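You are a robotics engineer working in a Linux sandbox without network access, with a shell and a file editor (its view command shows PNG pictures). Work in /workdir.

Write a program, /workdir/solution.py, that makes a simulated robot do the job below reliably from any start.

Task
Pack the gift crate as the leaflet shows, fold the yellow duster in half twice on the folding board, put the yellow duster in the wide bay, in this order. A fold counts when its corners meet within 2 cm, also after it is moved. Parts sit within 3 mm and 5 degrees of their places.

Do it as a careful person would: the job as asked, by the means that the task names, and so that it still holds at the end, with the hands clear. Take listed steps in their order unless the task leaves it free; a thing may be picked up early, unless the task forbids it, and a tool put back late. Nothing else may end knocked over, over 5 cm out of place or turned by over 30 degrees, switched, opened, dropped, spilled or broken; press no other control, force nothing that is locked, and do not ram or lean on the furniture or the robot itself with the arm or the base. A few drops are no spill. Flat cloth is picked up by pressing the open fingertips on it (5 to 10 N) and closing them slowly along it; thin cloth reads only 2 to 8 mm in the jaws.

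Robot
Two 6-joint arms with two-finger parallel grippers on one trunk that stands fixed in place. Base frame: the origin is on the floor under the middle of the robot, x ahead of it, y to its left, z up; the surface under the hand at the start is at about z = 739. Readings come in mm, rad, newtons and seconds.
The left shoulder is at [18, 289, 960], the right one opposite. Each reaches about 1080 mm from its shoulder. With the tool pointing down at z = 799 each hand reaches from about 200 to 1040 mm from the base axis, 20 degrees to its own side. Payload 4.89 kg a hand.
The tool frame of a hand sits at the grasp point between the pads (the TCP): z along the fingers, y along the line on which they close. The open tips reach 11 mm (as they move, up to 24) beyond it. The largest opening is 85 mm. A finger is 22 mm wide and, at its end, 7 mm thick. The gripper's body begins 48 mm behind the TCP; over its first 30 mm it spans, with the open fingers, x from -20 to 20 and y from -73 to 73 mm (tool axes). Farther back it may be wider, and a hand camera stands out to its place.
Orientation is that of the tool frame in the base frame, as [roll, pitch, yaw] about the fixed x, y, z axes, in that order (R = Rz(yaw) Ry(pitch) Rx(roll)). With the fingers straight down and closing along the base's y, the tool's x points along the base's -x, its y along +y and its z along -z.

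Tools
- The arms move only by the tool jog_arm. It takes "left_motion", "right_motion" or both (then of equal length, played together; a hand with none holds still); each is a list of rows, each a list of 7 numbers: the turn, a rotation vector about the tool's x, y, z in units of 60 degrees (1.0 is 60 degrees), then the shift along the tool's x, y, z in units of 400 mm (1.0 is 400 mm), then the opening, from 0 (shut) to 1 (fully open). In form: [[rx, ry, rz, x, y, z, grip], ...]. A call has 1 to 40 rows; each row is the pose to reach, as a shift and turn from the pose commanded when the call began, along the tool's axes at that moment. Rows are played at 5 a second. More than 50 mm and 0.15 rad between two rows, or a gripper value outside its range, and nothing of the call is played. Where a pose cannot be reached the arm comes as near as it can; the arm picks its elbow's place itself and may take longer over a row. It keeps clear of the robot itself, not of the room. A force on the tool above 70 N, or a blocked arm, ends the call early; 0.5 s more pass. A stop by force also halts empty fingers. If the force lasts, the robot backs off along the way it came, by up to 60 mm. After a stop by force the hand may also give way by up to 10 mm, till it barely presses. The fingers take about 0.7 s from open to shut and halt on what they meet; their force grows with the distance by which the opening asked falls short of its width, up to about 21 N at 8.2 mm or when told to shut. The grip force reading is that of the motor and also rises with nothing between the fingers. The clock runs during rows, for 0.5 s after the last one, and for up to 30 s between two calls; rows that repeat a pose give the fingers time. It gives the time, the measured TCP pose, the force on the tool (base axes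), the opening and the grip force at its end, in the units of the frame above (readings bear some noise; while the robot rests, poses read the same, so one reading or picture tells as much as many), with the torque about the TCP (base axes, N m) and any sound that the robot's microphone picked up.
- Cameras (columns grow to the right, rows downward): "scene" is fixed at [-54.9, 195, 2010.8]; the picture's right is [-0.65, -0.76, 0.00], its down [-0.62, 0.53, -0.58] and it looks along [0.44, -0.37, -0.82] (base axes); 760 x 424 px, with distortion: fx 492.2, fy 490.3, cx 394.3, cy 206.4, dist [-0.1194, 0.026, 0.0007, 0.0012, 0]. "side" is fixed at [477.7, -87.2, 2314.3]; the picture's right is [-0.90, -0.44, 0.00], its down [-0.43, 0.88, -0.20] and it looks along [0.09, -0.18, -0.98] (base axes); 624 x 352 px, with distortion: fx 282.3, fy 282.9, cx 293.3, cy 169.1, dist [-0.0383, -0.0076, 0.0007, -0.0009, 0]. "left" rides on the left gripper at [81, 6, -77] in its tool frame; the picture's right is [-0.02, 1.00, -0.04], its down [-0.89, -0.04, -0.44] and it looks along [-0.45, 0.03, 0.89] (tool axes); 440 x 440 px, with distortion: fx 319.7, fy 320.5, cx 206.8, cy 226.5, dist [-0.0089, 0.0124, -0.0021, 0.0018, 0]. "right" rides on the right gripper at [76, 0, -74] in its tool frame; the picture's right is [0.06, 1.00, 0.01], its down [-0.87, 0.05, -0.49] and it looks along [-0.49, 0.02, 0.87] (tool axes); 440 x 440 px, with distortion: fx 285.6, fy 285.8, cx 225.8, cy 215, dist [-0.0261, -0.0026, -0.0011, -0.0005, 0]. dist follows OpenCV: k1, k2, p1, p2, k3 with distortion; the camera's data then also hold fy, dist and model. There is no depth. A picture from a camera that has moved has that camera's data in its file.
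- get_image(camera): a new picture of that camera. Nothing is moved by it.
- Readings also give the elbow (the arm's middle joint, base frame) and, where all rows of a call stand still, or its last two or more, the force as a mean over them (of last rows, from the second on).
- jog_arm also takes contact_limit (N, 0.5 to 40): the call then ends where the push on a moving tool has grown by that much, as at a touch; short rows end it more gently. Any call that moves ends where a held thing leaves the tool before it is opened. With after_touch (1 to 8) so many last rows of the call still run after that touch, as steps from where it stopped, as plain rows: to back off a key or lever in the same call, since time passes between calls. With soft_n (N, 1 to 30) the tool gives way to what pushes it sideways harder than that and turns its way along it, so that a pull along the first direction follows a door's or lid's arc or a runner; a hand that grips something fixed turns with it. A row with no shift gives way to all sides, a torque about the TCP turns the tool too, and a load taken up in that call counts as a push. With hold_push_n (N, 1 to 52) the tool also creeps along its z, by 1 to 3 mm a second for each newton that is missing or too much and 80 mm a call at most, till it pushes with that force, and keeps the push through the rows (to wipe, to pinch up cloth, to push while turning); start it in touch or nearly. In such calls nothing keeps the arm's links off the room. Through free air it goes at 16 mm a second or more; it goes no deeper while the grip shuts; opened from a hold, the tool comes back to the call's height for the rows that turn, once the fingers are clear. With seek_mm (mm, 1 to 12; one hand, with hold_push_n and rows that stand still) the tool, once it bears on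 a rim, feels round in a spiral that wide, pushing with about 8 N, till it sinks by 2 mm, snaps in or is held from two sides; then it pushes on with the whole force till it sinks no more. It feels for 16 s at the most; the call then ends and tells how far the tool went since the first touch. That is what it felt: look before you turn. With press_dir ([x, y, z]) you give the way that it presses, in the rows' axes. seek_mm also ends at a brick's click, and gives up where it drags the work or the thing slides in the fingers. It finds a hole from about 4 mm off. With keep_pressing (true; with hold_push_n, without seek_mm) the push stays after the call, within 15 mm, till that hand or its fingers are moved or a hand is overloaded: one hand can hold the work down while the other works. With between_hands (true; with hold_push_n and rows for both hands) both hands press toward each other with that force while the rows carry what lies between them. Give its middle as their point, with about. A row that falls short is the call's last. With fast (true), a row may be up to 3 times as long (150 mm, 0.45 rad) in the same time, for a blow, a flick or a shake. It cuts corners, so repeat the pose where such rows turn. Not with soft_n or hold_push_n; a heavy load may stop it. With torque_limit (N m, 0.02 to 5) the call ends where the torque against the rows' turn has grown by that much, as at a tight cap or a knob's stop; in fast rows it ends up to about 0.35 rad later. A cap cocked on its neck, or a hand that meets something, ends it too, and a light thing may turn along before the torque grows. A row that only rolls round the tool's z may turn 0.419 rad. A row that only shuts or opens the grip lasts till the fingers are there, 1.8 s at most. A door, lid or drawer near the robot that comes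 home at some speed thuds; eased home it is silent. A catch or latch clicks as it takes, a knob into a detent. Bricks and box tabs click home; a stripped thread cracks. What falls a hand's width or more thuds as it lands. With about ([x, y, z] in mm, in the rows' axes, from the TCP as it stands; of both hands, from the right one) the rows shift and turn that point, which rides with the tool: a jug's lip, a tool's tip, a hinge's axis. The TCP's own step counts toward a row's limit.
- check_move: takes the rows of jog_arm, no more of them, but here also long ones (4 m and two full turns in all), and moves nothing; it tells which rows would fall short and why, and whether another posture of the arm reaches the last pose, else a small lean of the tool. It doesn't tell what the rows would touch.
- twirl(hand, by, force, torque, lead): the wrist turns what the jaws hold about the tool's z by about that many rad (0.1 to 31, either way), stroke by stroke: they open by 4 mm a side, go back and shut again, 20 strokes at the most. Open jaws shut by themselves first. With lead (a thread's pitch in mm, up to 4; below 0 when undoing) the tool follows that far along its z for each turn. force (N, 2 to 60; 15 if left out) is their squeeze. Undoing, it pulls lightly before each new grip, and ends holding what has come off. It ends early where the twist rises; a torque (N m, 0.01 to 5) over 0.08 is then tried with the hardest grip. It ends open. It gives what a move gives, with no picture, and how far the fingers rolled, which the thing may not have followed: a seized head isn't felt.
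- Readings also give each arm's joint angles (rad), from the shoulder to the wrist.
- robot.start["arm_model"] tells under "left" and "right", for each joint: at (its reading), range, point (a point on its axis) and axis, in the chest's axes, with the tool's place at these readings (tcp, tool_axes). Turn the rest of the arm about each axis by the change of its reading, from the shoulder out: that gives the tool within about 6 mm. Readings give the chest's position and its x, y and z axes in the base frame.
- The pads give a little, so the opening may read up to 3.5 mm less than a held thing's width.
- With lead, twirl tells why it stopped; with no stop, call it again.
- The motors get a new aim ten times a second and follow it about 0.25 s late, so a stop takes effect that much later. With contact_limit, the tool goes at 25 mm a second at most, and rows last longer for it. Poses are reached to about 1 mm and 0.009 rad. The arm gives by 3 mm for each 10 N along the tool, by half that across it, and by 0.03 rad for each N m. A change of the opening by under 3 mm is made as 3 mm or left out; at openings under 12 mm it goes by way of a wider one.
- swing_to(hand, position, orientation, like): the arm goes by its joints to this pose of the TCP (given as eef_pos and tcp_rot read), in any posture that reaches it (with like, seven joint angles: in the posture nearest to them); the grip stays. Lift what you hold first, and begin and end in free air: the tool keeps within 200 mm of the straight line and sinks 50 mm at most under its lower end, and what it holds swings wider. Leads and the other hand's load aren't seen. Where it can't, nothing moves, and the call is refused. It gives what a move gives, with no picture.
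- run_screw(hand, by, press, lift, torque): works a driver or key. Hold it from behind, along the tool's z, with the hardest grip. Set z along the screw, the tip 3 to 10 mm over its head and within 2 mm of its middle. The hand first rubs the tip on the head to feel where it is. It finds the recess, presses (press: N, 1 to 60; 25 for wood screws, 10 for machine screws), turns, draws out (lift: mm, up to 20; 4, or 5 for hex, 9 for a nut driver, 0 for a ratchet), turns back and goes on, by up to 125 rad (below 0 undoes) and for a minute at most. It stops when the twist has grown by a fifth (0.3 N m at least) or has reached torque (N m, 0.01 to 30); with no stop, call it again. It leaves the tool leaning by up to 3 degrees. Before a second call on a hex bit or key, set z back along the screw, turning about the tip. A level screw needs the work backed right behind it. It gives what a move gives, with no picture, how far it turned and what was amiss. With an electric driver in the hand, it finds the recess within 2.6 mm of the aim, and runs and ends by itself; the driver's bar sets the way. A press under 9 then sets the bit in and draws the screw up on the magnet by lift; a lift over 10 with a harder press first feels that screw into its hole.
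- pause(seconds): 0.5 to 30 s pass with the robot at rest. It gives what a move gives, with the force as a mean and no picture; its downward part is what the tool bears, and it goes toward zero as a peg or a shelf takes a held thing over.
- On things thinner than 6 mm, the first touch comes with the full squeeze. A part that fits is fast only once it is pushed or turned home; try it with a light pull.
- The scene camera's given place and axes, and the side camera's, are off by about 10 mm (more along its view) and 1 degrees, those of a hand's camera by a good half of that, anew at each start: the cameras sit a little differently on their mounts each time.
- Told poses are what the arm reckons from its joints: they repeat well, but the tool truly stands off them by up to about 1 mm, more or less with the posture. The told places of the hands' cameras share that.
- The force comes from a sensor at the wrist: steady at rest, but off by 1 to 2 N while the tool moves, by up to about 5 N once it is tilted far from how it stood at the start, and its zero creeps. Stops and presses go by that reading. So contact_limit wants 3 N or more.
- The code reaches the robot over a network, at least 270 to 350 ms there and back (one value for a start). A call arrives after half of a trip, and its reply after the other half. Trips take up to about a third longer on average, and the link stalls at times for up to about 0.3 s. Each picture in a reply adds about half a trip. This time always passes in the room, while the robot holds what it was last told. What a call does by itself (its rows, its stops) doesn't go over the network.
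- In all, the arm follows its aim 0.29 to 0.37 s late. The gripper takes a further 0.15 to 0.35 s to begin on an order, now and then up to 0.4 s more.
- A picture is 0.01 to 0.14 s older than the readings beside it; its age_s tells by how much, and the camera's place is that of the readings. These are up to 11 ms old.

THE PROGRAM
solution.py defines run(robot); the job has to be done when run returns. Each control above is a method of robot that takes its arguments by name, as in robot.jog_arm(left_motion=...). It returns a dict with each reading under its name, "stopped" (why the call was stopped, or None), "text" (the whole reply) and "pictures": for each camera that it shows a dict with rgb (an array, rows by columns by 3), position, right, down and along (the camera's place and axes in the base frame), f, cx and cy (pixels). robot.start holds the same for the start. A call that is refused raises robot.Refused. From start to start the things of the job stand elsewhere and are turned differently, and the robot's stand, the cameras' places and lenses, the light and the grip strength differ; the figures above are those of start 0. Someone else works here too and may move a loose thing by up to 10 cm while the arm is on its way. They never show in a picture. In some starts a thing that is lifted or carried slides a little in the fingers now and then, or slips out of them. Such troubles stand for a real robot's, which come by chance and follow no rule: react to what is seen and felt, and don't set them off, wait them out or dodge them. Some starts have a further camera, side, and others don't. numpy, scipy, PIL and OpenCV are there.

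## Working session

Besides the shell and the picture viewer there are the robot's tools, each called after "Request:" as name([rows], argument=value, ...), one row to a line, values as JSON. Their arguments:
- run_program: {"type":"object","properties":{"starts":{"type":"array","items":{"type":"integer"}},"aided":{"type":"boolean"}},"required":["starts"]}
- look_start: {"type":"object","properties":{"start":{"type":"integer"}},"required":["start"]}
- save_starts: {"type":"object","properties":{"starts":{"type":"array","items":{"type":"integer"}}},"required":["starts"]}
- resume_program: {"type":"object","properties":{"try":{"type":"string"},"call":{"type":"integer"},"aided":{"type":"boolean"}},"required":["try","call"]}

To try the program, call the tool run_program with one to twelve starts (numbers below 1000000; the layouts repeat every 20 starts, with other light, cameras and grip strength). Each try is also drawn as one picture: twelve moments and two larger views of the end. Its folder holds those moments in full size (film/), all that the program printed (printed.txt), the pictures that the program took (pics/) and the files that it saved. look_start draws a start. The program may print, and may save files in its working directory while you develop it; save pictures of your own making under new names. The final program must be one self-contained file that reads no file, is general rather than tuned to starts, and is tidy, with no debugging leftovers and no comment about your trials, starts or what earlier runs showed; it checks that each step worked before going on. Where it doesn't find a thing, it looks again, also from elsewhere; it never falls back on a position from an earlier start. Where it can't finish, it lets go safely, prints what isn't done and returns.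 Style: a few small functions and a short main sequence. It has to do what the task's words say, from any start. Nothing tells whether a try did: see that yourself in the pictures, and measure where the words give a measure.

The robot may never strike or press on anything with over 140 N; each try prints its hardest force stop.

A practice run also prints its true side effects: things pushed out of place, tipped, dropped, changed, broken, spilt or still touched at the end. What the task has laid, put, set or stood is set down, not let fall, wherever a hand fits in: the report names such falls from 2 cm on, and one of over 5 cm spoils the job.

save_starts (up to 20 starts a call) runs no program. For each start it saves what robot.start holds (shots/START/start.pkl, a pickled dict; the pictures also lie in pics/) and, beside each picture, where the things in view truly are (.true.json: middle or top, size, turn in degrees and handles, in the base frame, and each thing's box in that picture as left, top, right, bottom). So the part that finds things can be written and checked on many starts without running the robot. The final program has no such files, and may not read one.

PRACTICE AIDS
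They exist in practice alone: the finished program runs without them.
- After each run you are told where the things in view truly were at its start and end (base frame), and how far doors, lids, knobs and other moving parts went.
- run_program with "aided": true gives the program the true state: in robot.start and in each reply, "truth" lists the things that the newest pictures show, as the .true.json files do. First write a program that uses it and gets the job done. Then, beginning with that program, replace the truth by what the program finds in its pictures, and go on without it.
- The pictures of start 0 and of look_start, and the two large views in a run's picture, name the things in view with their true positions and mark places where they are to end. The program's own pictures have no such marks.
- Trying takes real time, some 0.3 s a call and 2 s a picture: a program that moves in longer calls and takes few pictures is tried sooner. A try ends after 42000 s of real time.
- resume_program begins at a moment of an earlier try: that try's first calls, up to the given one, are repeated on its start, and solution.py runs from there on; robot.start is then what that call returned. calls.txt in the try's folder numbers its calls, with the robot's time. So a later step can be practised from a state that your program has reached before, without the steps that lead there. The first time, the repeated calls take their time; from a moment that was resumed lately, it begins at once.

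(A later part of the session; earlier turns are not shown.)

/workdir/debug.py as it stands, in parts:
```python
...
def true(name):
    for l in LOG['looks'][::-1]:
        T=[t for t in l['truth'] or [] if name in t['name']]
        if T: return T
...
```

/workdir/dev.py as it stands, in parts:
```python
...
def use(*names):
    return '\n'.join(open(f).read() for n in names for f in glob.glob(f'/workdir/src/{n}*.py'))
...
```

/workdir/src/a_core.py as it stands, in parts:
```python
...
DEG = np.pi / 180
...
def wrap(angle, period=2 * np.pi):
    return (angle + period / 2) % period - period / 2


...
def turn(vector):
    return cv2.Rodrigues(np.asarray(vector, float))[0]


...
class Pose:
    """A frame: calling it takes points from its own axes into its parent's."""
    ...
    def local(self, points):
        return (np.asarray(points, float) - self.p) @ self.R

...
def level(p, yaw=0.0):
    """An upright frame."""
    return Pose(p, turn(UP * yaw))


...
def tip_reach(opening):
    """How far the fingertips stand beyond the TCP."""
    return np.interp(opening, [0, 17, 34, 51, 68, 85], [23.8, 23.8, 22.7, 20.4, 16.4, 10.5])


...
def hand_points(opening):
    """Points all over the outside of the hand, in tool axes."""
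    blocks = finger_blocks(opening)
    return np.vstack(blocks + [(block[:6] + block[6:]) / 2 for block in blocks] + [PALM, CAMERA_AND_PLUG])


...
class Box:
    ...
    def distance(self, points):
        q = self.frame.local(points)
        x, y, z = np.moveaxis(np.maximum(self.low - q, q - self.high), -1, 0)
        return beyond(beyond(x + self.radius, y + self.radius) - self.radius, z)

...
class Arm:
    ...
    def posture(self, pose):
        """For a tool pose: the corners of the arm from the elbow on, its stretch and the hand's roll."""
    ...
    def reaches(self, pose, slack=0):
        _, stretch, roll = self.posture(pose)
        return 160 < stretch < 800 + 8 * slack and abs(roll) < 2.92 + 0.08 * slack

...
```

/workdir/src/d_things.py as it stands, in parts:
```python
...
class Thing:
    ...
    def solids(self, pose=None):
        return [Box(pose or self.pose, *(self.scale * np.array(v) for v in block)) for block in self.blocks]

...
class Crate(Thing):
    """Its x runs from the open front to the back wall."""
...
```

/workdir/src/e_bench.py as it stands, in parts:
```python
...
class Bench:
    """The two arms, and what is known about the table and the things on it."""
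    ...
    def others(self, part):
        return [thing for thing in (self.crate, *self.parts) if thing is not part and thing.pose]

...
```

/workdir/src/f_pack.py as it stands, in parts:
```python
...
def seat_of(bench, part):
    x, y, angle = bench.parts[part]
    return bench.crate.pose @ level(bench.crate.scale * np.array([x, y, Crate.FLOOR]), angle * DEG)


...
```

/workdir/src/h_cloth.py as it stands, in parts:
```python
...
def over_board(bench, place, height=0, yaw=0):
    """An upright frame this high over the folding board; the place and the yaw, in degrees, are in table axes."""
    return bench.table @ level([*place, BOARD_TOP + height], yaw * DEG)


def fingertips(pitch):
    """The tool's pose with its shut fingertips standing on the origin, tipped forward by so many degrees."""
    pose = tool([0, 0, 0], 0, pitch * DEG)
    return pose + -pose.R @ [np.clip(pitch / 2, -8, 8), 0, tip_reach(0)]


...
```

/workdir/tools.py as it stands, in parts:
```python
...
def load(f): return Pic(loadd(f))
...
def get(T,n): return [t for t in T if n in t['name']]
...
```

```bash
cd /workdir && cat src/f_pack.py debug.py ex19.py ex20.py
```

```text
# ---------------------------------------------------------------- finding the parts

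CLEAR_MATCH, FAINT_MATCH = 0.38, 0.2
RACK_FLOOR = 5.0


def find_crate(bench, pictures):
    crate = Crate()
    area, yaws, scales = bench.table @ level([-10, -285, 0]), np.arange(-24, 25, 1.5), np.arange(0.9, 1.15, 0.02)
    crate.spot(pictures[::2], area, (120, 110), yaws, scales, cell=2)
    scales = crate.scale + np.arange(-0.02, 0.021, 0.008)
    if crate.spot(pictures[1::2], crate.pose, (8, 8), np.arange(-1.5, 2, 0.5), scales) < CLEAR_MATCH:
        raise Failed("the crate is not to be seen")
    crate.fit(pictures, lift=3, growth=0.02)
    return crate


def spot_part(bench, part, pictures):
    """Look for a part in pictures of the rack or the table. Tells whether it is there."""
    others = bench.others(part)
    taken = [bench.crate.bulk()] + [box for other in others for box in other.solids()]
    ground = bench.table + UP * (bench.crate.pose.p[2] - bench.table.p[2])
    if isinstance(part, Slat):
        area, half_size, yaws = level([*RACK_AREA[:2], RACK_FLOOR * part.scale]), (105, 50), range(82, 99)
    else:
        area, half_size, yaws = level([45, -515, 0]), (245, 165), range(0, 90, 4) if isinstance(part, Pot) else [0]
    score = part.spot(pictures, ground @ area, half_size, yaws, taken=taken)
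    note("spot", part.name, round(score, 2))
    if score < CLEAR_MATCH:
        part.pose = None
        return False
    part.fit(pictures, others)
    return True


def take_stock(bench):
    """Look all round, set the cameras right and find the crate and its parts."""
    pictures, around, rack = find_table(bench), {}, []
    bench.park(bench.right)
    for arm in bench.arms:
        around[arm] = circle_crate(bench, arm)
        pictures += around[arm] + bench.views(arm, LEAFLET_AREA, [(260, -arm.side * 20, 45)])
        rack += bench.views(arm, RACK_AREA, [(260, 0, 35), (260, -arm.side * 45, 20), (300, 0, 5)])
    goods = view_goods(bench, 0)
    calibrate(bench.arms, pictures + rack + goods)
    bench.table = fit_board(pictures[:9], bench.table)
    for arm in bench.arms:
        arm.grey = table_grey(around[arm], bench.table)
    bench.crate = find_crate(bench, around[bench.left] + around[bench.right])
    for part in bench.parts:
        part.scale = bench.crate.scale
        spot_part(bench, part, rack if isinstance(part, Slat) else goods)
    for part in bench.parts:
        if part.pose and isinstance(part, Slat) and part.slots:
            face_right_way(bench, part, rack)


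def view_goods(bench, turned):
    near = [(350, turned + yaw, slant) for yaw, slant in ((0, 0), (60, 20), (-60, 20), (0, 25))]
    far = [(350, turned - 30, 35), (350, turned, 45)]
    return bench.views(bench.right, GOODS_AREA, near) + bench.views(bench.right, [130, -610, 35], far)


def face_right_way(bench, slat, pictures):
    """Tell by its slots which way round a divider stands."""
    for direction in ((240, 0, 38), (220, 15, 30), (220, -15, 45), None):
        contrast = slat.slot_contrast(pictures, bench.others(slat)) if pictures else 0
        note("slots", round(contrast, 2))
        if abs(contrast) > 0.05:
            slat.pose = slat.pose @ level([0, 0, 0], np.pi * (contrast < 0))
            return
        pictures = direction and bench.views(bench.right, bench.table.local(slat.pose(15 * UP)), [direction])
    raise Failed(f"the slots of the {slat.name} are not to be seen")


def search(bench, part):
    """Find a part that is not where it was last seen."""
    for turned in (0, 25, -25):
        if isinstance(part, Slat):
            pictures = bench.views(bench.right, RACK_AREA, [(280, turned, 35), (280, turned + 45, 20), (320, 0, 5)])
        else:
            pictures = view_goods(bench, turned)
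        if spot_part(bench, part, pictures):
            if isinstance(part, Slat) and part.slots:
                face_right_way(bench, part, pictures)
            return
    raise Failed(f"the {part.name} is not to be found")


def confirm(bench, part, pictures):
    """Refine a part's pose in close pictures. Tells whether it is still there."""
    before = part.pose
    score = part.spot(pictures, part.pose, (10, 10), [0] if isinstance(part, Round) else range(-6, 7))
    share = part.fit(pictures, bench.others(part), lift=0.3 if len(pictures) > 1 else 1e-4)
    note("confirm", "%.2f %.2f" % (score, share), before.local(part.pose.p).round(1), err(part))
    if score < FAINT_MATCH:
        part.pose = None
    return part.pose is not None


def track_crate(bench, arm, picture, leeway=0.0):
    """Follow the crate and what is in it, once it is off by the leeway. Tells whether the picture was enough."""
    crate, before = bench.crate, bench.crate.pose
    share = crate.fit([picture], bench.others(crate), lift=0.3)
    shift = np.linalg.norm(crate.pose.p - before.p)
    note("crate", "%.2f" % share, before.local(crate.pose.p).round(1), err(crate))
    steady = share > 0.35 and shift < 4
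    if not steady:
        ahead = bench.ahead(arm, before.p)
        pictures = bench.views(arm, bench.table.local(before.p), [(400, ahead + yaw, 10, 180) for yaw in (-40, 40, 0)])
        if crate.spot(pictures, before, (120, 120), np.arange(-30, 31, 1.5), cell=2) < FAINT_MATCH:
            raise Failed("the crate is not to be seen")
        crate.spot(pictures, crate.pose, (4, 4), np.arange(-1.5, 2, 0.5))
        crate.fit(pictures)
        note("REFOUND crate", err(crate))
    elif shift < leeway:
        crate.pose = before
    for part in bench.packed:
        part.pose = crate.pose @ before.inverse() @ part.pose
    return steady


def close_view(bench, arm, part, like):
    """Pictures, one or none, from close above a part, with the hand turned as in the pose given."""
    yaw = (bearing(-like.R[:, 0]) - bench.table.yaw) / DEG
    return bench.views(arm, bench.table.local(part.pose(part.scale * part.height * UP)), [(220, yaw, 0)])


# ---------------------------------------------------------------- packing

def clearance(pose, opening, obstacles):
    """How far the hand stays from the obstacles on its way straight down to the pose."""
    points = pose(hand_points(opening)) + np.arange(0, 61, 12)[:, None, None] * UP
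    return min(box.distance(points).min() for box in obstacles)


def grip_on(part, pitch):
    """The tool's pose in the frame of a part that it holds as deeply as it may."""
    depth = part.scale * (part.height - part.hold[2])
    pose = tool(part.scale * np.array(part.hold) + depth / 2 * UP, 0, pitch * DEG)
    past_middle = (depth / 2 - 11 * abs(np.sin(pitch * DEG))) / np.cos(pitch * DEG)
    return pose @ Pose([0, 0, past_middle - tip_reach(part.scale * part.width)])


def best_stance(bench, arm, part, frames, pitch, opening):
    """Of several frames of the part, the one in which this grip is easiest, and how easy."""
    obstacles = [box for other in bench.others(part) for box in other.solids()]
    stances = [(-np.inf, None)]
    for frame in frames:
        pose = frame @ grip_on(part, pitch)
        over = bench.aloft(pose, carrying_height(part))
        if arm.reaches(pose) and arm.reaches(over):
            room, gap = min(bench.room(arm, pose), bench.room(arm, over)), clearance(pose, opening, obstacles)
            if room > 22 and gap > 0:
                _, stretch, roll = arm.posture(pose)
                strain = abs(roll) + max(stretch - 760, 0) / 20
                stances.append((2 * min(gap, 5) + min(room, 60) / 10 - strain, frame))
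    return max(stances, key=lambda stance: stance[0])


def carrying_height(part):
    return part.scale * (105 + part.hold[2]) + 10


def openings(part):
    """The jaws' opening to take a part and to let go of it."""
    width = part.scale * part.width
    return width + 16, max(width + 5, 15)


def plan_transfer(bench, part, goal, arms=None):
    """The arm and its poses to take the part and to set it at the goal, or None."""
    best = (-np.inf, None)
    for arm, pitch in itertools.product(arms or bench.arms, range(-40, 41, 10)):
        for grip_turns in [part.grip_turns] if len(part.turns) > 1 else zip(part.grip_turns):
            frames = ([pose @ level([0, 0, 0], angle * DEG) for angle in grip_turns] for pose in (part.pose, goal))
            (ease, start), (more, end) = (best_stance(bench, arm, part, choice, pitch, opening)
                                          for choice, opening in zip(frames, openings(part)))
            ease += more - (pitch / 14) ** 2 - 2 * bench.parked(arm)
            if ease > best[0]:
                best = ease, (arm, start @ grip_on(part, pitch), end @ grip_on(part, pitch))
    return best[1]


def seat_of(bench, part):
    x, y, angle = bench.parts[part]
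    return bench.crate.pose @ level(bench.crate.scale * np.array([x, y, Crate.FLOOR]), angle * DEG)


def pick_up(bench, part, arm, grip):
    """Look at the part and take it with the grip that is given in its frame. Tells whether the jaws hold it."""
    start = part.pose @ grip
    pictures = close_view(bench, arm, part, start)
    bench.travel(arm, bench.aloft(start, 105), FULL_OPENING, 105)
    if not confirm(bench, part, [arm.look()]) or not confirm(bench, part, pictures + [arm.picture]):
        return False
    arm.move(arm.pose, opening=openings(part)[0])
    stopped = arm.move(part.pose @ grip, step=5, contact_limit=7)
    if not stopped:
        arm.move(arm.pose, opening=0)
    note("grip", stopped, arm.width, inhand(part, arm, grip))
    if stopped or abs(arm.width + 0.5 - part.scale * part.width) > 3:
        withdraw(bench, arm, openings(part)[0])
        return False
    arm.load = [box.corners() for box in part.solids(grip.inverse())]
    part.pose = None
    arm.move(arm.pose + 20 * UP, step=8)
    return True


def withdraw(bench, arm, opening):
    arm.load = []
    arm.move(arm.pose, opening=opening)
    arm.move(arm.pose, arm.pose + 25 * UP, step=12)
    arm.move(bench.aloft(arm.pose, 105))
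    arm.move(arm.pose, opening=FULL_OPENING)


def touch_down(arm, pose, limit):
    """Go down to the pose till something bears. Returns how far above the pose that was."""
    if arm.pose.p[2] < pose.p[2] + 14 or not arm.move(pose + 8 * UP, step=4, contact_limit=limit):
        arm.move(pose + -4 * UP, step=3, contact_limit=limit)
    return arm.pose.p[2] - pose.p[2]


def sway(arm, pose, width):
    """Rock the two ends of a board from side to side, each at its own pace, while bearing down lightly."""
    beat = np.linspace(0, 1, 33)
    near, far = (width * np.sin(2 * np.pi * swings * beat) for swings in (4, 3))
    arm.play([level(pose.p + pose.R[:, 1] * (a + b) / 2 - depth * UP, (a - b) / 160) @ Pose(np.zeros(3), pose.R)
              for a, b, depth in zip(near, far, 3.5 * beat)], contact_limit=14)


def slot_in(slat, arm, pose):
    """Lower a board into its grooves, feeling for them where it catches. Tells whether it went in."""
    above = touch_down(arm, pose, 5)
    for width, along in ((1.5, 0), (2.5, 0), (2, 3), (2, -3), (3.5, 0)):
        on_rim, before = above > 30 * slat.scale, above
        note("down", round(above, 1))
        if above < 5:
            break
        if on_rim:
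            aim = pose + along * unit(np.cross(pose.R[:, 1], UP))
            arm.move(arm.pose + 3 * UP, aim + (above + 3) * UP, aim + above * UP, step=3)
        sway(arm, arm.pose, width if on_rim else 1.2)
        above = touch_down(arm, Pose([*arm.pose.p[:2], pose.p[2]], pose.R), 7)
        if not on_rim and before - above < 5:
            break
    return above < 5


def set_in_bay(bench, part, arm, grip):
    """Stand the held part in the wide bay, where it can be taken afresh."""
    bay = bench.crate.bay() @ Pose([-8, 0, 0])
    for frame in (bay @ level([0, 0, 0], angle * DEG) for angle in part.grip_turns):
        over = bench.aloft(frame @ grip, carrying_height(part))
        if arm.reaches(frame @ grip) and bench.route(arm, arm.pose, over, carrying_height(part)):
            bench.travel(arm, over, None, carrying_height(part), SLOW)
            if touch_down(arm, frame @ grip, 15) > 3:
                arm.move(arm.pose, opening=part.scale * part.width + 7)
                touch_down(arm, frame @ grip + 4 * UP, 8)
                arm.move(arm.pose, opening=0)
            part.pose = frame
            return withdraw(bench, arm, openings(part)[0])
    raise Failed(f"the {part.name} cannot be set down")


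def bring_over(bench, part, arm, grip, seated):
    """Carry the part to just over its place; seated is the tool's pose there. Tells whether it is still held."""
    high, sightings = carrying_height(part), 0
    for _ in range(6):
        end = bench.crate.pose @ seated
        goal = end + part.scale * (Crate.RIM - Crate.FLOOR + 20) * UP if sightings else bench.aloft(end, high)
        stopped = bench.travel(arm, goal, None, high, SLOW)
        arm.look()
        note("held", arm.width, inhand(part, arm, grip))
        if stopped or arm.width < 2:
            return False
        steady = track_crate(bench, arm, arm.picture, leeway=0 if isinstance(part, Slat) else 2.5)
        sightings = sightings + 1 if steady else 0
        if sightings == 2:
            break
    return True


def press_home(bench, slat, arm):
    """Press on a board with the shut fingers, which also tells how high it stands."""
    top = slat.pose(slat.scale * np.array([slat.hold[0], 0, slat.height]))
    lowest = arm.pose([np.clip(-110 * arm.pose.R[2, 0], -11, 11), 0, tip_reach(0)])
    over, touching = arm.pose, arm.pose + (top - lowest)
    arm.move(over, opening=0)
    slat.pose = slat.pose + touch_down(arm, touching, 8) * UP
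    arm.move(over)
    arm.move(over, opening=FULL_OPENING)


def is_seated(bench, part, arm):
    """Check a part against its place: a board by touch, and goods from above."""
    if isinstance(part, Slat):
        press_home(bench, part, arm)
    pictures = close_view(bench, arm, part, arm.pose) or [arm.look()]
    track_crate(bench, arm, pictures[0])
    if isinstance(part, Slat):
        note("SET", part.name, seat_err(part))
        note("home", round(seat_of(bench, part).local(part.pose.p)[2], 1))
        return abs(seat_of(bench, part).local(part.pose.p)[2]) < 3.2
    if not confirm(bench, part, pictures):
        return False
    off = seat_of(bench, part).inverse() @ part.pose
    askew = 0 if isinstance(part, Round) else abs(wrap(off.yaw, np.pi / 2)) / DEG
    note("SET", part.name, off.p[:2].round(1), round(askew, 1), seat_err(part))
    return np.hypot(*off.p[:2]) < 2.0 and askew < 3.5


def transfer(bench, part):
    """Take the part from where it was last seen and set it in its place. Tells whether it sits there."""
    plan = plan_transfer(bench, part, seat_of(bench, part))
    if plan is None:
        raise Failed(f"no hand gets at the {part.name}")
    arm, start, end = plan
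    grip, seated = part.pose.inverse() @ start, bench.crate.pose.inverse() @ end
    note("PLAN", part.name, arm.name, round(np.arcsin(-start.R[2, 0]) / DEG))
    if not pick_up(bench, part, arm, grip):
        return False
    if not bring_over(bench, part, arm, grip, seated):
        note("LOST")
        withdraw(bench, arm, FULL_OPENING)
        return False
    end = bench.crate.pose @ seated
    if not (slot_in(part, arm, end) if isinstance(part, Slat) else touch_down(arm, end, 5) < 25):
        note("BLOCKED", inhand(part, arm, grip))
        arm.move(end + 70 * UP, step=8)
        set_in_bay(bench, part, arm, grip)
        return False
    note("down", round(arm.pose.p[2] - end.p[2], 1), inhand(part, arm, grip))
    part.pose = bench.crate.pose @ seated @ grip.inverse()
    withdraw(bench, arm, openings(part)[1])
    return is_seated(bench, part, arm)


def pack(bench, part):
    for _ in range(6):
        if part.pose is None:
            search(bench, part)
        if transfer(bench, part):
            bench.packed.append(part)
            part.pose = seat_of(bench, part)
            if isinstance(part, Slat):
                bench.crate.add_top(bench.crate.pose.local(part.pose(part.scale * part.top)) / part.scale)
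            return
    raise Failed(f"the {part.name} does not go in")

# ---- development hooks
import json as _json, sys as _sys
np.set_printoptions(precision=2,suppress=True,linewidth=200)
LOG={'looks':[],'notes':[]}; STATE={}
def note(*a):
    b=STATE.get('bench'); t=max(x.reply['t'] for x in b.arms) if b else 0
    open('notes.txt','a').write(f'{t:.0f} '+' '.join(str(x) for x in a).replace('array','').replace('np.float64','')+'\n')
def _look(self):
    r=self.robot.get_image(camera=self.name); f=_sys._getframe(1); names=[]
    while f and len(names)<6: names.append(f.f_code.co_name); f=f.f_back
    b=STATE.get('bench')
    LOG['looks'].append({'arm':self.name,'width':self.width,'by':names,'tag':STATE.get('tag'),'truth':r.get('truth'),'t':self.reply['t'],
        'err':[self.mount_error.p.tolist(),self.mount_error.R.tolist()],'grey':list(map(float,self.grey)),'mount':[self.mount.p.tolist(),self.mount.R.tolist()],
        'table':[*b.table.p,b.table.yaw] if b and b.table else None})
    _json.dump(LOG,open('log.json','w'))
    self.picture=Picture(r['pictures'][self.name],self); return self.picture
Arm.look=_look
_init=Bench.__init__
def _i(self,robot): _init(self,robot); STATE['bench']=self
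Bench.__init__=_i
_play=play
def play(paths,opening=None,**o):
    s=_play(paths,opening,**o)
    for a,p in paths.items():
        e=a.pose.p-p[-1].p
        if (s and 'changed by' not in s) or (not s and np.linalg.norm(e)>7 and 'hold_push_n' not in o): note('!!',a.name,s,e,_sys._getframe(2).f_code.co_name,_sys._getframe(3).f_code.co_name)
    t=next(iter(paths)).reply['text']
    for l in t.split('\n'):
        if 'sound' in l or 'heard' in l or 'out of reach' in l: note('>>',l.replace('out of reach, approached as far as the arm can','OOR')[:200])
    return s
def true(name):
    for l in LOG['looks'][::-1]:
        T=[t for t in l['truth'] or [] if name in t['name']]
        if T: return T
def quick(robot):
    import pickle
    d=robot.get_image(camera='left')['pictures']['left']; q=pickle.load(open('/workdir/cal/quick.pkl','rb'))[round(d['f'],1),round(d['cx'],1)]
    class Rb:
        start=pickle.load(open(f'/workdir/shots/{q["s"]}/start.pkl','rb'))
        def __getattr__(s,n): return getattr(robot,n)
    b=Bench(Rb()); r=robot.pause(seconds=.5); b.table=level(q['table'][:3],q['table'][3]); STATE['s']=q['s']; STATE['T']=q['T']
    for a in b.arms: a.read(r); a.opening=min(a.width,85); a.mount_error=Pose(*q['err'][a.name]); a.grey=q['grey'][a.name]
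    c=[t for t in q['T'] if 'crate' in t['name']][0]; s=c['size'][0]/176; F=level([*c['centre'][:2],b.table.p[2]],(c['yaw']+90)*DEG)
    class C:
        bulk=lambda _:Box(F,[-158*s,-95*s,0],[158*s,95*s,50*s]); bay=lambda _:F@Pose([-56*s,0,5.5*s])
    b.crate=C(); return b
def keep(b):
    import pickle
    p=b.left.picture
    pickle.dump({'key':(round(p.focal[0],1),round(p.centre[0],1)),'start':{k:(v if k!='pictures' else {n:v[n] for n in('left','right')}) for k,v in b.robot.start.items()},'table':[*b.table.p,b.table.yaw],
      'arms':{a.name:(a.mount_error.p,a.mount_error.R,a.grey) for a in b.arms},'crate':(b.crate.pose.p,b.crate.pose.R,b.crate.scale)},open('state.pkl','wb'))
def again(robot):
    import pickle,glob
    d=robot.get_image(camera='left')['pictures']['left']
    q=next(q for q in (pickle.load(open(f,'rb')) for f in sorted(glob.glob('/workdir/runs/*/state.pkl'))[::-1]) if q['key']==(round(d['f'],1),round(d['cx'],1)))
    class Rb:
        start=q['start']
        def __getattr__(s,n): return getattr(robot,n)
    b=Bench(Rb()); r=robot.pause(seconds=.5); b.table=level(q['table'][:3],q['table'][3])
    for a in b.arms: a.read(r); a.opening=min(a.width,85)*(a.width>6); a.mount_error=Pose(*q['arms'][a.name][:2]); a.grey=q['arms'][a.name][2]
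    b.crate=Crate(); b.crate.pose=Pose(*q['crate'][:2]); b.crate.scale=q['crate'][2]
    for p in b.parts: p.scale=b.crate.scale; p.pose=seat_of(b,p); b.packed.append(p)
    return b
def corners():
    b=STATE['bench']; T=[t for t in max((a.reply for a in b.arms),key=lambda r:r['t']).get('truth') or [] if 'duster' in t['name']] or true('duster')
    return b.table.local(T[0]['own_corners'])
def snap(*arms):
    for a in arms: a.look()
    note('snap',corners().round().astype(int).tolist(),[a.width for a in arms])
def watch():
    b=STATE['bench']
    for a in STATE.get('eye',()): a.look()
def eye(b,target=(-60,-100,30),dist=480,yaw=55,slant=60):
    R=b.right; p=R.viewpoint(b.table(target),dist,b.table.yaw+yaw*DEG,slant*DEG); p=b.aloft(p,110)
    R.move(*b.route(R,R.pose,p,130),opening=85,step=BRISK+.01); STATE['eye']=1
def gaps():
    c=corners(); return [int(np.linalg.norm(c[i]-c[j])) for i,j in((0,1),(2,3),(1,2),(3,0),(0,2),(1,3))],c.round().astype(int).tolist()
def legs(t,arms):
    b=STATE['bench']; c=corners(); out=[]
    for a in arms:
        p=b.table.local(a.pose([0,0,24])); d=np.linalg.norm(c-p,axis=1); i=sorted(np.argsort(d)[:4//len(arms)]); out+=[a.name[0],{int(k):int(round(d[k])) for k in i},a.width,'F',int(a.force[2])]
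    note(t,*out,*([c.round().astype(int).tolist()] if 'hang' in t else []))
_see=see_duster
def see_duster(b,*a):
    c=_see(b,*a); note('  see',true('duster')[0]['lies_open'],c.size.round(),round(c.bulge,3),round(c.yaw),c.sides.round().astype(int)); return c
def _truth():
    b=STATE['bench']; r=max((a.reply for a in b.arms),key=lambda r:r['t']); l=LOG['looks'][-1]
    return (l['truth'] if l['t']>=r['t'] else r.get('truth')) or []
def _near(part,p):
    T=[t for t in _truth() if {'long divider':'long pale','short divider':'short dark'}.get(part.name,part.name) in t['name']]
    return min(T,key=lambda t:np.linalg.norm(t['centre']-p)) if T else None
def _off(part,F):
    h=(part.RIM if isinstance(part,Crate) else part.height)*part.scale/2; t=_near(part,F([0,0,h]))
    if not t: return 'unseen'
    return '(%.1f %.1f %.1f y%.0f t%d)'%(*(F.local(t['centre'])-[0,0,h]),wrap(t['yaw']-F.yaw/DEG,90)*(not isinstance(part,Round)),t['tilt'])
def err(part): return _off(part,part.pose)
def inhand(part,arm,grip): return _off(part,arm.pose@grip.inverse())
def seat_err(part):
    b=STATE['bench']; t=_near(b.crate,b.crate.pose.p)
    return _off(part,seat_of(b,part)+np.r_[t['centre'][:2]-b.crate.pose.p[:2],0]) if t else 'no crate'
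def guarded(f):
    def run(robot):
        try: f(robot)
        except Exception:
            import traceback; note("CRASH",[(f.name,f.lineno) for f in traceback.extract_tb(_sys.exc_info()[2])][1:],repr(_sys.exc_info()[1]))
    return run

@guarded
def run(robot):
    b=Bench(robot); take_stock(b); keep(b)
    for p in b.parts:
        try: pack(b,p)
        except Failed as e: note('FAILED',e)
    keep(b); note('PACKED')
    c=spread(b,see_duster(b)); note('FLAT',is_flat(c))

@guarded
def run(robot):
    b=again(robot); L,R=b.arms; STATE['eye']=[L,R]
    c=see_duster(b,[-70,0]); b.front=table_front(L.picture,b.table); note('front',b.front)
    c=first_fold(b,c); note('FOLD1',*gaps())
```

```bash
cd /workdir; cat t_edge.py t_bases.py dev.py ex21.py; cat runs/050*/notes.txt | cut -c1-260
```

```text
from dev import *
import pickle
exec(use('a_','b_','c_','g_','h_'))
T=pickle.load(open('cal/tables.pkl','rb'))
for k,q in pickle.load(open('cal/quick.pkl','rb')).items(): T[k]=(q['s'],q['table'])
pickle.dump(T,open('cal/tables.pkl','wb'))
def jaw(b,place,height,roll,w,cam,lean):
    # cam=+1: camera on the left; lean>0: wrist on the left
    return over_board(b,place,height,0)@Pose([0,0,0],turn([0,-roll*DEG,0]))@level([w/2,0,0],-cam*90*DEG)@fingertips(cam*lean)@Pose([0,0,tip_reach(0)-tip_reach(w)])
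B=[]
for s,t in sorted(T.values(),key=lambda v:v[0]):
    class Rb: start=pickle.load(open(f'shots/{s}/start.pkl','rb'))
    class b: table=level(t[:3],t[3]); left=Arm(Rb,'left'); right=Arm(Rb,'right')
    B.append(b)
if __name__=='__main__':
  print(B[10].table.local(B[10].left.base).round(),B[13].table.local(B[13].left.base).round())
  for name in('left','right'):
   for y in(-85,0,85):
    for cam in(1,-1):
      for lean in(-45,-30,0,30,45):
        line=''
        for b in B:
            a=getattr(b,name); ok='.'
            for i,(x,h,r,w) in enumerate(((-236,25,45,75),(-226,-45,45,75),(-201,-3,45,0),(-100,78,-10,0),(10,14,-35,0))):
                p=jaw(b,[x,y],h,r,w,cam,lean); c,st,ro=a.posture(p); rad=np.hypot(*(c[5]-a.base)[:2])
                if rad<175: ok='s';break
                if not 160<st<805: ok='r';break
                if abs(ro)>2.95: ok='w';break
            line+=ok
        if line.count('.')>4: print(name,y,cam,lean,line,sep='\t')
from dev import *
import pickle
exec(use('a_'))
out={}
for s in range(20):
    st=pickle.load(open(f'shots/{s}/start.pkl','rb'))
    T=[t for f in glob.glob(f'shots/{s}/pics/*.true.json') for t in (lambda j:j if isinstance(j,list) else j.get('things',[]))(json.load(open(f)))]
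    B=[t for t in T if 'folding' in t['name']]; C=[t for t in T if 'gift crate' in t['name']]; W=[t for t in T if 'wide bay' in t['name']]
    if not B: print(s,'no board',{t['name'] for t in T}); continue
    if s==0: print(B[0])
    p=np.array(B[0].get('top') or B[0]['centre'],float); table=level(p-[0,0,5],wrap(B[0]['yaw']+90,90)*DEG)
    d=st['pictures']['left']; out[round(d['f'],1),round(d['cx'],1)]=(s,[*table.p,table.yaw])
    print(s,round(table.yaw/DEG),[table.local(np.add(st['chest position'],st['arm_model'][n]['point'][0])).round() for n in('left','right')],W and table.local(W[0].get('top') or W[0]['centre']).round(),C and (round(wrap(C[0]['yaw']+90-table.yaw/DEG,90)),round(C[0]['size'][0]/176,2)))
pickle.dump(out,open('cal/tables.pkl','wb'))
import glob,json,pickle,sys,time
from tools import loadd,save,tile,get,grid
def use(*names):
    return '\n'.join(open(f).read() for n in names for f in glob.glob(f'/workdir/src/{n}*.py'))
class Owner:
    load=[]
    def __init__(s,name,Pose,np): s.name=name; s.mount_error=Pose(np.zeros(3))
def surveys():
    return {int(d.split('start')[1].split('/')[0]):d.rsplit('/',1)[0] for d in sorted(glob.glob('/workdir/runs/*/survey.json'))}
def survey(s,G,calibrated=True):
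    import numpy as np,os
    d=surveys()[s]; J=json.load(open(d+'/survey.json'))
    class Rb: start=pickle.load(open(f'/workdir/shots/{s}/start.pkl','rb'))
    arms={n:G['Arm'](Rb,n) for n in('left','right')}
    fs=[f for f in sorted(glob.glob(d+'/pics/*.png')) if '/000_' not in f]; pics=[]
    for f,tag in zip(fs,J['log']):
        n=f.split('_')[-1][:-4]; p=pic(G,f,arms[n]); p.tag=tag; p.arm=n; p.file=f; pics.append(p)
    c=f'/workdir/cal/{s}.pkl'
    if calibrated and os.path.exists(c):
        for n,(p,R) in pickle.load(open(c,'rb')).items(): arms[n].mount_error=G['Pose'](p,R)
    T=J['truth']; b=get(T,'folding')[0]
    return arms,pics,T,G['level'](np.add(b['top'],[0,0,-5]),np.radians(b['yaw']+90))
def pic(G,f,arm,width=85):
    d=loadd(f); arm.width=width; arm.pose=G['Picture'](d).told@arm.mount.inverse()
    return G['Picture'](d,arm)
def draw(p,segs,sc=2,col=(0,255,255),im=None):
    import cv2,numpy as np
    if im is None:
        im=cv2.resize(p.rgb,None,fx=sc,fy=sc,interpolation=cv2.INTER_CUBIC)
        cv2.drawContours(im,cv2.findContours(cv2.resize(p.clear,None,fx=sc,fy=sc).astype('u1'),1,1)[0],-1,(255,0,255),1)
    if len(segs):
        for a,b in ((p.pixels(np.array(segs))+.5)*sc-.5): cv2.line(im,tuple((a*16).astype(int)),tuple((b*16).astype(int)),col,1,cv2.LINE_AA,4)
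    return im
def clothim(G,p,table,c=None,marks=(),half=200,txt=''):
    import cv2,numpy as np
    t,ok=p.sample(table(G['sheet'](np.arange(half,-half,-1),np.arange(half,-half,-1),8))); im=np.exp(t)-12; im=np.uint8(np.clip(im*235/np.percentile(im[...,0],98),0,255))
    f=lambda q:(int(half-q[1]),int(half-q[0]))
    if c is not None:
        cv2.polylines(im,[np.array([f(q) for q in c.outline])],True,(0,255,255))
        for q in c.corners: cv2.circle(im,f(q),6,(0,0,255),2)
    for k,q in enumerate(marks): cv2.circle(im,f(q),3,(255,0,0),-1); cv2.putText(im,str(k),(f(q)[0]+5,f(q)[1]),0,.5,(255,0,0))
    cv2.putText(im,txt,(2,16),0,.6,(255,255,255),2)
    return im
def looks(G,d):
    import numpy as np
    J=json.load(open(d+'/log.json')); fs=[f for f in sorted(glob.glob(d+'/pics/*.png'),key=lambda f:int(f.split('/')[-1].split('_')[0])) if '/000_' not in f and f.split('_')[-1] in('left.png','right.png')][-len(J['looks']):]
    for f,l in zip(fs,J['looks']):
        o=Owner(l['arm'],G['Pose'],np); o.mount_error=G['Pose'](l['err'][0],np.array(l['err'][1])); o.mount=G['Pose'](l['mount'][0],np.array(l['mount'][1])); o.grey=np.array(l['grey'])
        p=pic(G,f,o,l['width']); p.file=f; yield p,l

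def jaw(b,place,height,roll,w,cam,lean):
    return over_board(b,place,height,0)@Pose([0,0,0],turn([0,-roll*DEG,0]))@level([w/2,0,0],-cam*90*DEG)@fingertips(cam*lean)@Pose([0,0,tip_reach(0)-tip_reach(w)])
@guarded
def run(robot):
    import pickle,re
    b=Bench(robot); L,R=b.arms; R.move(R.rest); L.move(tool(L.base+[380,150,0],90*DEG),step=BRISK); out=[]
    for s,t in sorted(pickle.load(open('/workdir/cal/tables.pkl','rb')).values(),key=lambda v:v[0]):
        b.table=level(t[:3],t[3]); line=[]
        for lean,roll in((45,45),(60,45)):
            for y in(112,150,190,230):
                P=[L.pose]+[jaw(b,[x,y],h,r,w,-1,lean) for x,h,r,w in((-200,100,0,65),(-236,25,roll,65),(-226,-35,roll,65),(-201,-35,roll,65),(-201,-3,roll,0))]
                Q=[p for a,c in zip(P,P[1:]) for p in L.line(a,c,5)]
                txt=robot.check_move(left_motion=L.rows(Q,[65]*25))['text']; out.append(txt)
                st=min(L.posture(p)[1] for p in P[1:]); m=re.search(r'row (\d+)',txt)
                line.append('%3d%s'%(st,('B' if 'body' in txt else 'x')+m.group(1).ljust(2) if m else '.  '))
            line.append('|')
        note('%2d'%s,*line)
    open('texts.txt','w').write('\n'.join(out))
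711   see 0.94 [273. 261.] 1.067 -2 [262 252 241 255]
711 front -205.0
711 edge [ 33.54 -72.5 ] -2
722   load 2 [13.  1.]
727 !! left stopped in row 2 (left hand): the held thing left the tool; the commanded pose is now the measured one [ 0.3  0.4 -2.9] insist slide
732   see 0.9 [273. 258.] 1.041 -11 [268 255 241 237]
732 edge [32.6  5.5] -5
741   load 1 [14. -2.]
745 !! left stopped in row 2 (left hand): the held thing left the tool; the commanded pose is now the measured one [ 0.1 -0.4 -2.1] insist slide
750   see 0.88 [269. 261.] 1.028 -6 [264 259 230 237]
766 took [1.6, 1.6] [231, 264, 244, 232, 361, 324] [[23, -58, 8], [-207, -30, -2], [-216, 214, 3], [46, 174, 3]]
769 p 0.2 [1.6, 1.6] [193, 216, 238, 233, 324, 299] [[22, -59, 8], [-166, -34, 45], [-162, 204, 56], [46, 174, 3]]
772 p 0.5 [1.6, 1.6] [155, 164, 231, 234, 291, 272] [[25, -60, 8], [-102, -37, 94], [-84, 193, 104], [45, 174, 3]]
772 CRASH [('run', 1612), ('first_fold', 1484), ('turn_over', 1468), ('within_reach', 1316)] Failed("the work lies out of the right hand's reach")
```

```bash
cd /workdir && cat > t_lay.py <<'E'
from dev import *
import pickle
exec(use('a_','b_','c_','d_','e_','f_','g_','h_','i_'))
def note(*a): pass
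B=[]
for s,t in sorted(pickle.load(open('cal/tables.pkl','rb')).values(),key=lambda v:v[0]):
    class Rb: start=pickle.load(open(f'shots/{s}/start.pkl','rb'))
    b=Bench(Rb); b.table=level(t[:3],t[3]); b.front=-204.5; b.s=s
    T=[t for f in glob.glob(f'shots/{s}/pics/*.true.json') for t in (lambda j:j if isinstance(j,list) else j.get('things',[]))(json.load(open(f)))]
    c=[t for t in T if 'gift crate' in t['name']][0]; b.T=T
    b.crate=Crate(); b.crate.scale=c['size'][0]/176; b.crate.pose=level([*c['centre'][:2],t[2]],t[3]+wrap((c['yaw']+90)*DEG-t[3],np.pi/2))
    for p in b.parts: p.scale=b.crate.scale; p.pose=seat_of(b,p); b.packed.append(p)
    B.append(b)
E
cat > t_e2.py <<'E'
from t_lay import *
def jw(b,arm,place,h,slant,lean,w=0):
    frame=over_board(b,place,h)@Pose(np.zeros(3),turn([0,-slant*DEG,0]))
    return frame@level([w/2,0,0],arm.side*90*DEG)@fingertips(-lean)@Pose([0,0,tip_reach(0)-tip_reach(w)])
for b in B:
    L,R=b.arms; obs=[x for t in b.others(None) for x in t.solids()]
    ok=lambda a,p,w: a.reaches(p) and a.posture(p)[1]>178 and min(x.distance(p(hand_points(w))).min() for x in obs)>5
    take=lambda a,y,lean,sl=48:all(ok(a,jw(b,a,[x,y],h,s,lean,60),60) for x,h,s in((-250,20,25),(-244,-38,sl),(-208,-38,sl),(-208,-4,sl)))
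    ly=[y for y in range(0,260,10) if not take(L,y,45)]; ly=max(ly)+10 if ly else 0
    out=[]
    for y in(-100,-60,-20,20):
        tk=[l for l in(0,15,30,45) if take(R,y,l)]
        en=[next((s for s in range(-35,50,5) if ok(R,jw(b,R,[25,y],16,s,l),16) and ok(R,jw(b,R,[47,y],40,s,l),16)),None) for l in(30,45,55)]
        out.append('%4d: t%s e%s'%(y,tk[0] if tk else '-',en))
    print(b.s,b.table.local(L.base)[:2].round(),b.table.local(R.base)[:2].round(),'Lmin',ly,*out,sep='  ')
E
python3 t_e2.py
```

```text
0  [-637.  107.]  [-549. -728.]  Lmin  30  -100: t0 e[-35, -35, None]   -60: t0 e[-30, -35, -35]   -20: t0 e[-25, -35, -35]    20: t0 e[-15, -35, -35]
1  [-643.  179.]  [-556. -657.]  Lmin  0  -100: t0 e[-5, None, None]   -60: t0 e[-35, -35, -35]   -20: t0 e[-35, -35, -35]    20: t0 e[-30, -35, -35]
2  [-413.   -3.]  [-602. -822.]  Lmin  80  -100: t0 e[-5, 10, None]   -60: t0 e[5, -10, -20]   -20: t0 e[15, 5, -5]    20: t0 e[40, 25, 20]
3  [-429.   59.]  [-517. -776.]  Lmin  140  -100: t0 e[-35, None, None]   -60: t0 e[-30, -35, -35]   -20: t0 e[-20, -35, -35]    20: t0 e[-10, -30, -35]
4  [-556.  123.]  [-483. -714.]  Lmin  150  -100: t0 e[-35, -35, None]   -60: t0 e[-35, -35, -35]   -20: t0 e[-35, -35, -35]    20: t0 e[-35, -35, -35]
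5  [-500.   43.]  [-646. -785.]  Lmin  100  -100: t0 e[-5, None, None]   -60: t0 e[5, -5, -15]   -20: t0 e[20, 5, 0]    20: t0 e[40, 25, 25]
6  [-609.  155.]  [-492. -677.]  Lmin  130  -100: t0 e[-35, -35, None]   -60: t0 e[-35, -35, -35]   -20: t0 e[-35, -35, -35]    20: t0 e[-35, -35, -35]
7  [-685.  134.]  [-510. -688.]  Lmin  0  -100: t0 e[-10, None, None]   -60: t0 e[-35, -35, -35]   -20: t0 e[-35, -35, -35]    20: t0 e[-35, -35, -35]
8  [-460.   58.]  [-663. -757.]  Lmin  130  -100: t0 e[-5, 10, None]   -60: t0 e[5, -10, -20]   -20: t0 e[15, 5, -5]    20: t0 e[30, 20, 15]
9  [-498.   71.]  [-701. -744.]  Lmin  130  -100: t0 e[5, None, None]   -60: t0 e[10, 0, None]   -20: t0 e[25, 15, 10]    20: t0 e[45, 35, 45]
10  [-536.   45.]  [-404. -785.]  Lmin  80  -100: t0 e[-35, None, None]   -60: t0 e[-35, -35, -35]   -20: t0 e[-35, -35, -35]    20: t0 e[-35, -35, -35]
11  [-589.  157.]  [-400. -662.]  Lmin  150  -100: t0 e[0, 10, None]   -60: t0 e[-35, -35, -35]   -20: t0 e[-35, -35, -35]    20: t0 e[-35, -35, -35]
12  [-517.   36.]  [-634. -795.]  Lmin  90  -100: t0 e[-5, -20, None]   -60: t0 e[5, -10, -15]   -20: t0 e[20, 5, 0]    20: t0 e[40, 25, 25]
13  [-534.    9.]  [-723. -809.]  Lmin  50  -100: t0 e[25, None, None]   -60: t0 e[None, 40, None]   -20: t0 e[None, None, None]    20: t15 e[None, None, None]
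14  [-533.   50.]  [-621. -786.]  Lmin  90  -100: t0 e[-10, -25, None]   -60: t0 e[0, -15, -30]   -20: t0 e[10, -5, -10]    20: t0 e[25, 10, 5]
15  [-593.  152.]  [-519. -685.]  Lmin  150  -100: t0 e[-35, None, None]   -60: t0 e[-35, -35, -35]   -20: t0 e[-35, -35, -35]    20: t0 e[-30, -35, -35]
16  [-550.  196.]  [-448. -638.]  Lmin  220  -100: t0 e[-35, -35, None]   -60: t0 e[-35, -35, -35]   -20: t0 e[-35, -35, -35]    20: t0 e[-35, -35, -35]
17  [-612.  206.]  [-568. -633.]  Lmin  180  -100: t0 e[-35, -35, -35]   -60: t0 e[-35, -35, -35]   -20: t0 e[-35, -35, -35]    20: t0 e[-30, -35, -35]
18  [-478.  110.]  [-652. -712.]  Lmin  180  -100: t0 e[5, None, None]   -60: t0 e[-5, -20, -35]   -20: t0 e[0, -15, -25]    20: t0 e[10, 0, -10]
19  [-622.  169.]  [-608. -671.]  Lmin  120  -100: t0 e[-30, 0, None]   -60: t0 e[-25, -35, -35]   -20: t0 e[-20, -35, -35]    20: t0 e[-10, -30, -35]
```

```bash
cd /workdir && cat t_sel.py t_side.py; python3 t_sel.py 0.9 3 '050*:0,1,2' '046_start37:-1' '046_start38:-1' '046_start42:-1' '046_start43:-1' '046_start48:-1' '046_start47:-1'
```

```text
# python3 t_sel.py SCALE COLS run:i,j ...   (indices into see_duster looks)
from dev import *
exec(use('a_','b_','c_','g_'))
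ims=[]; sc=float(sys.argv[1]); cols=int(sys.argv[2])
for a in sys.argv[3:]:
    pat,idx=a.split(':')
    for d in sorted(glob.glob('runs/'+pat),key=lambda d:int(d.split('start')[1])):
        L=[(p,l) for p,l in looks(globals(),d) if 'see_duster' in l['by']]
        for i in (range(len(L)) if idx=='' else map(int,idx.split(','))):
            if not -len(L)<=i<len(L): ims.append(np.zeros((400,400,3),np.uint8)); continue
            p,l=L[i]; table=level(l['table'][:3],l['table'][3]); T=get(l['truth'] or [],'duster'); C=table.local(T[0]['own_corners']) if T else np.zeros((0,3))
            ims.append(clothim(globals(),p,table,None,C,txt=f'{d.split("start")[1]} #{i} t{l["t"]:.0f} {T[0]["lies_open"] if T else ""}'))
save('v/a.png',cv2.resize(tile(ims,cols),None,fx=sc,fy=sc,interpolation=cv2.INTER_AREA))
# raw pictures of a run from the given look index on
from dev import *
import cv2,numpy as np
ims=[]
for d in sys.argv[3:]:
    d=sorted(glob.glob('runs/'+d+'*'))[0]; J=json.load(open(d+'/log.json'))['looks']
    fs=[f for f in sorted(glob.glob(d+'/pics/*.png'),key=lambda f:int(f.split('/')[-1].split('_')[0])) if f.split('_')[-1] in('left.png','right.png')][-len(J):]
    for f in fs[-int(sys.argv[2]):]:
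        im=cv2.imread(f)[::-1,::-1,::-1]; ims.append(np.ascontiguousarray(im[90:410,40:400]))
sc=float(sys.argv[1]); save('v/a.png',cv2.resize(tile(ims,min(int(sys.argv[2]),int(1700/360/sc))),None,fx=sc,fy=sc,interpolation=cv2.INTER_AREA))
```

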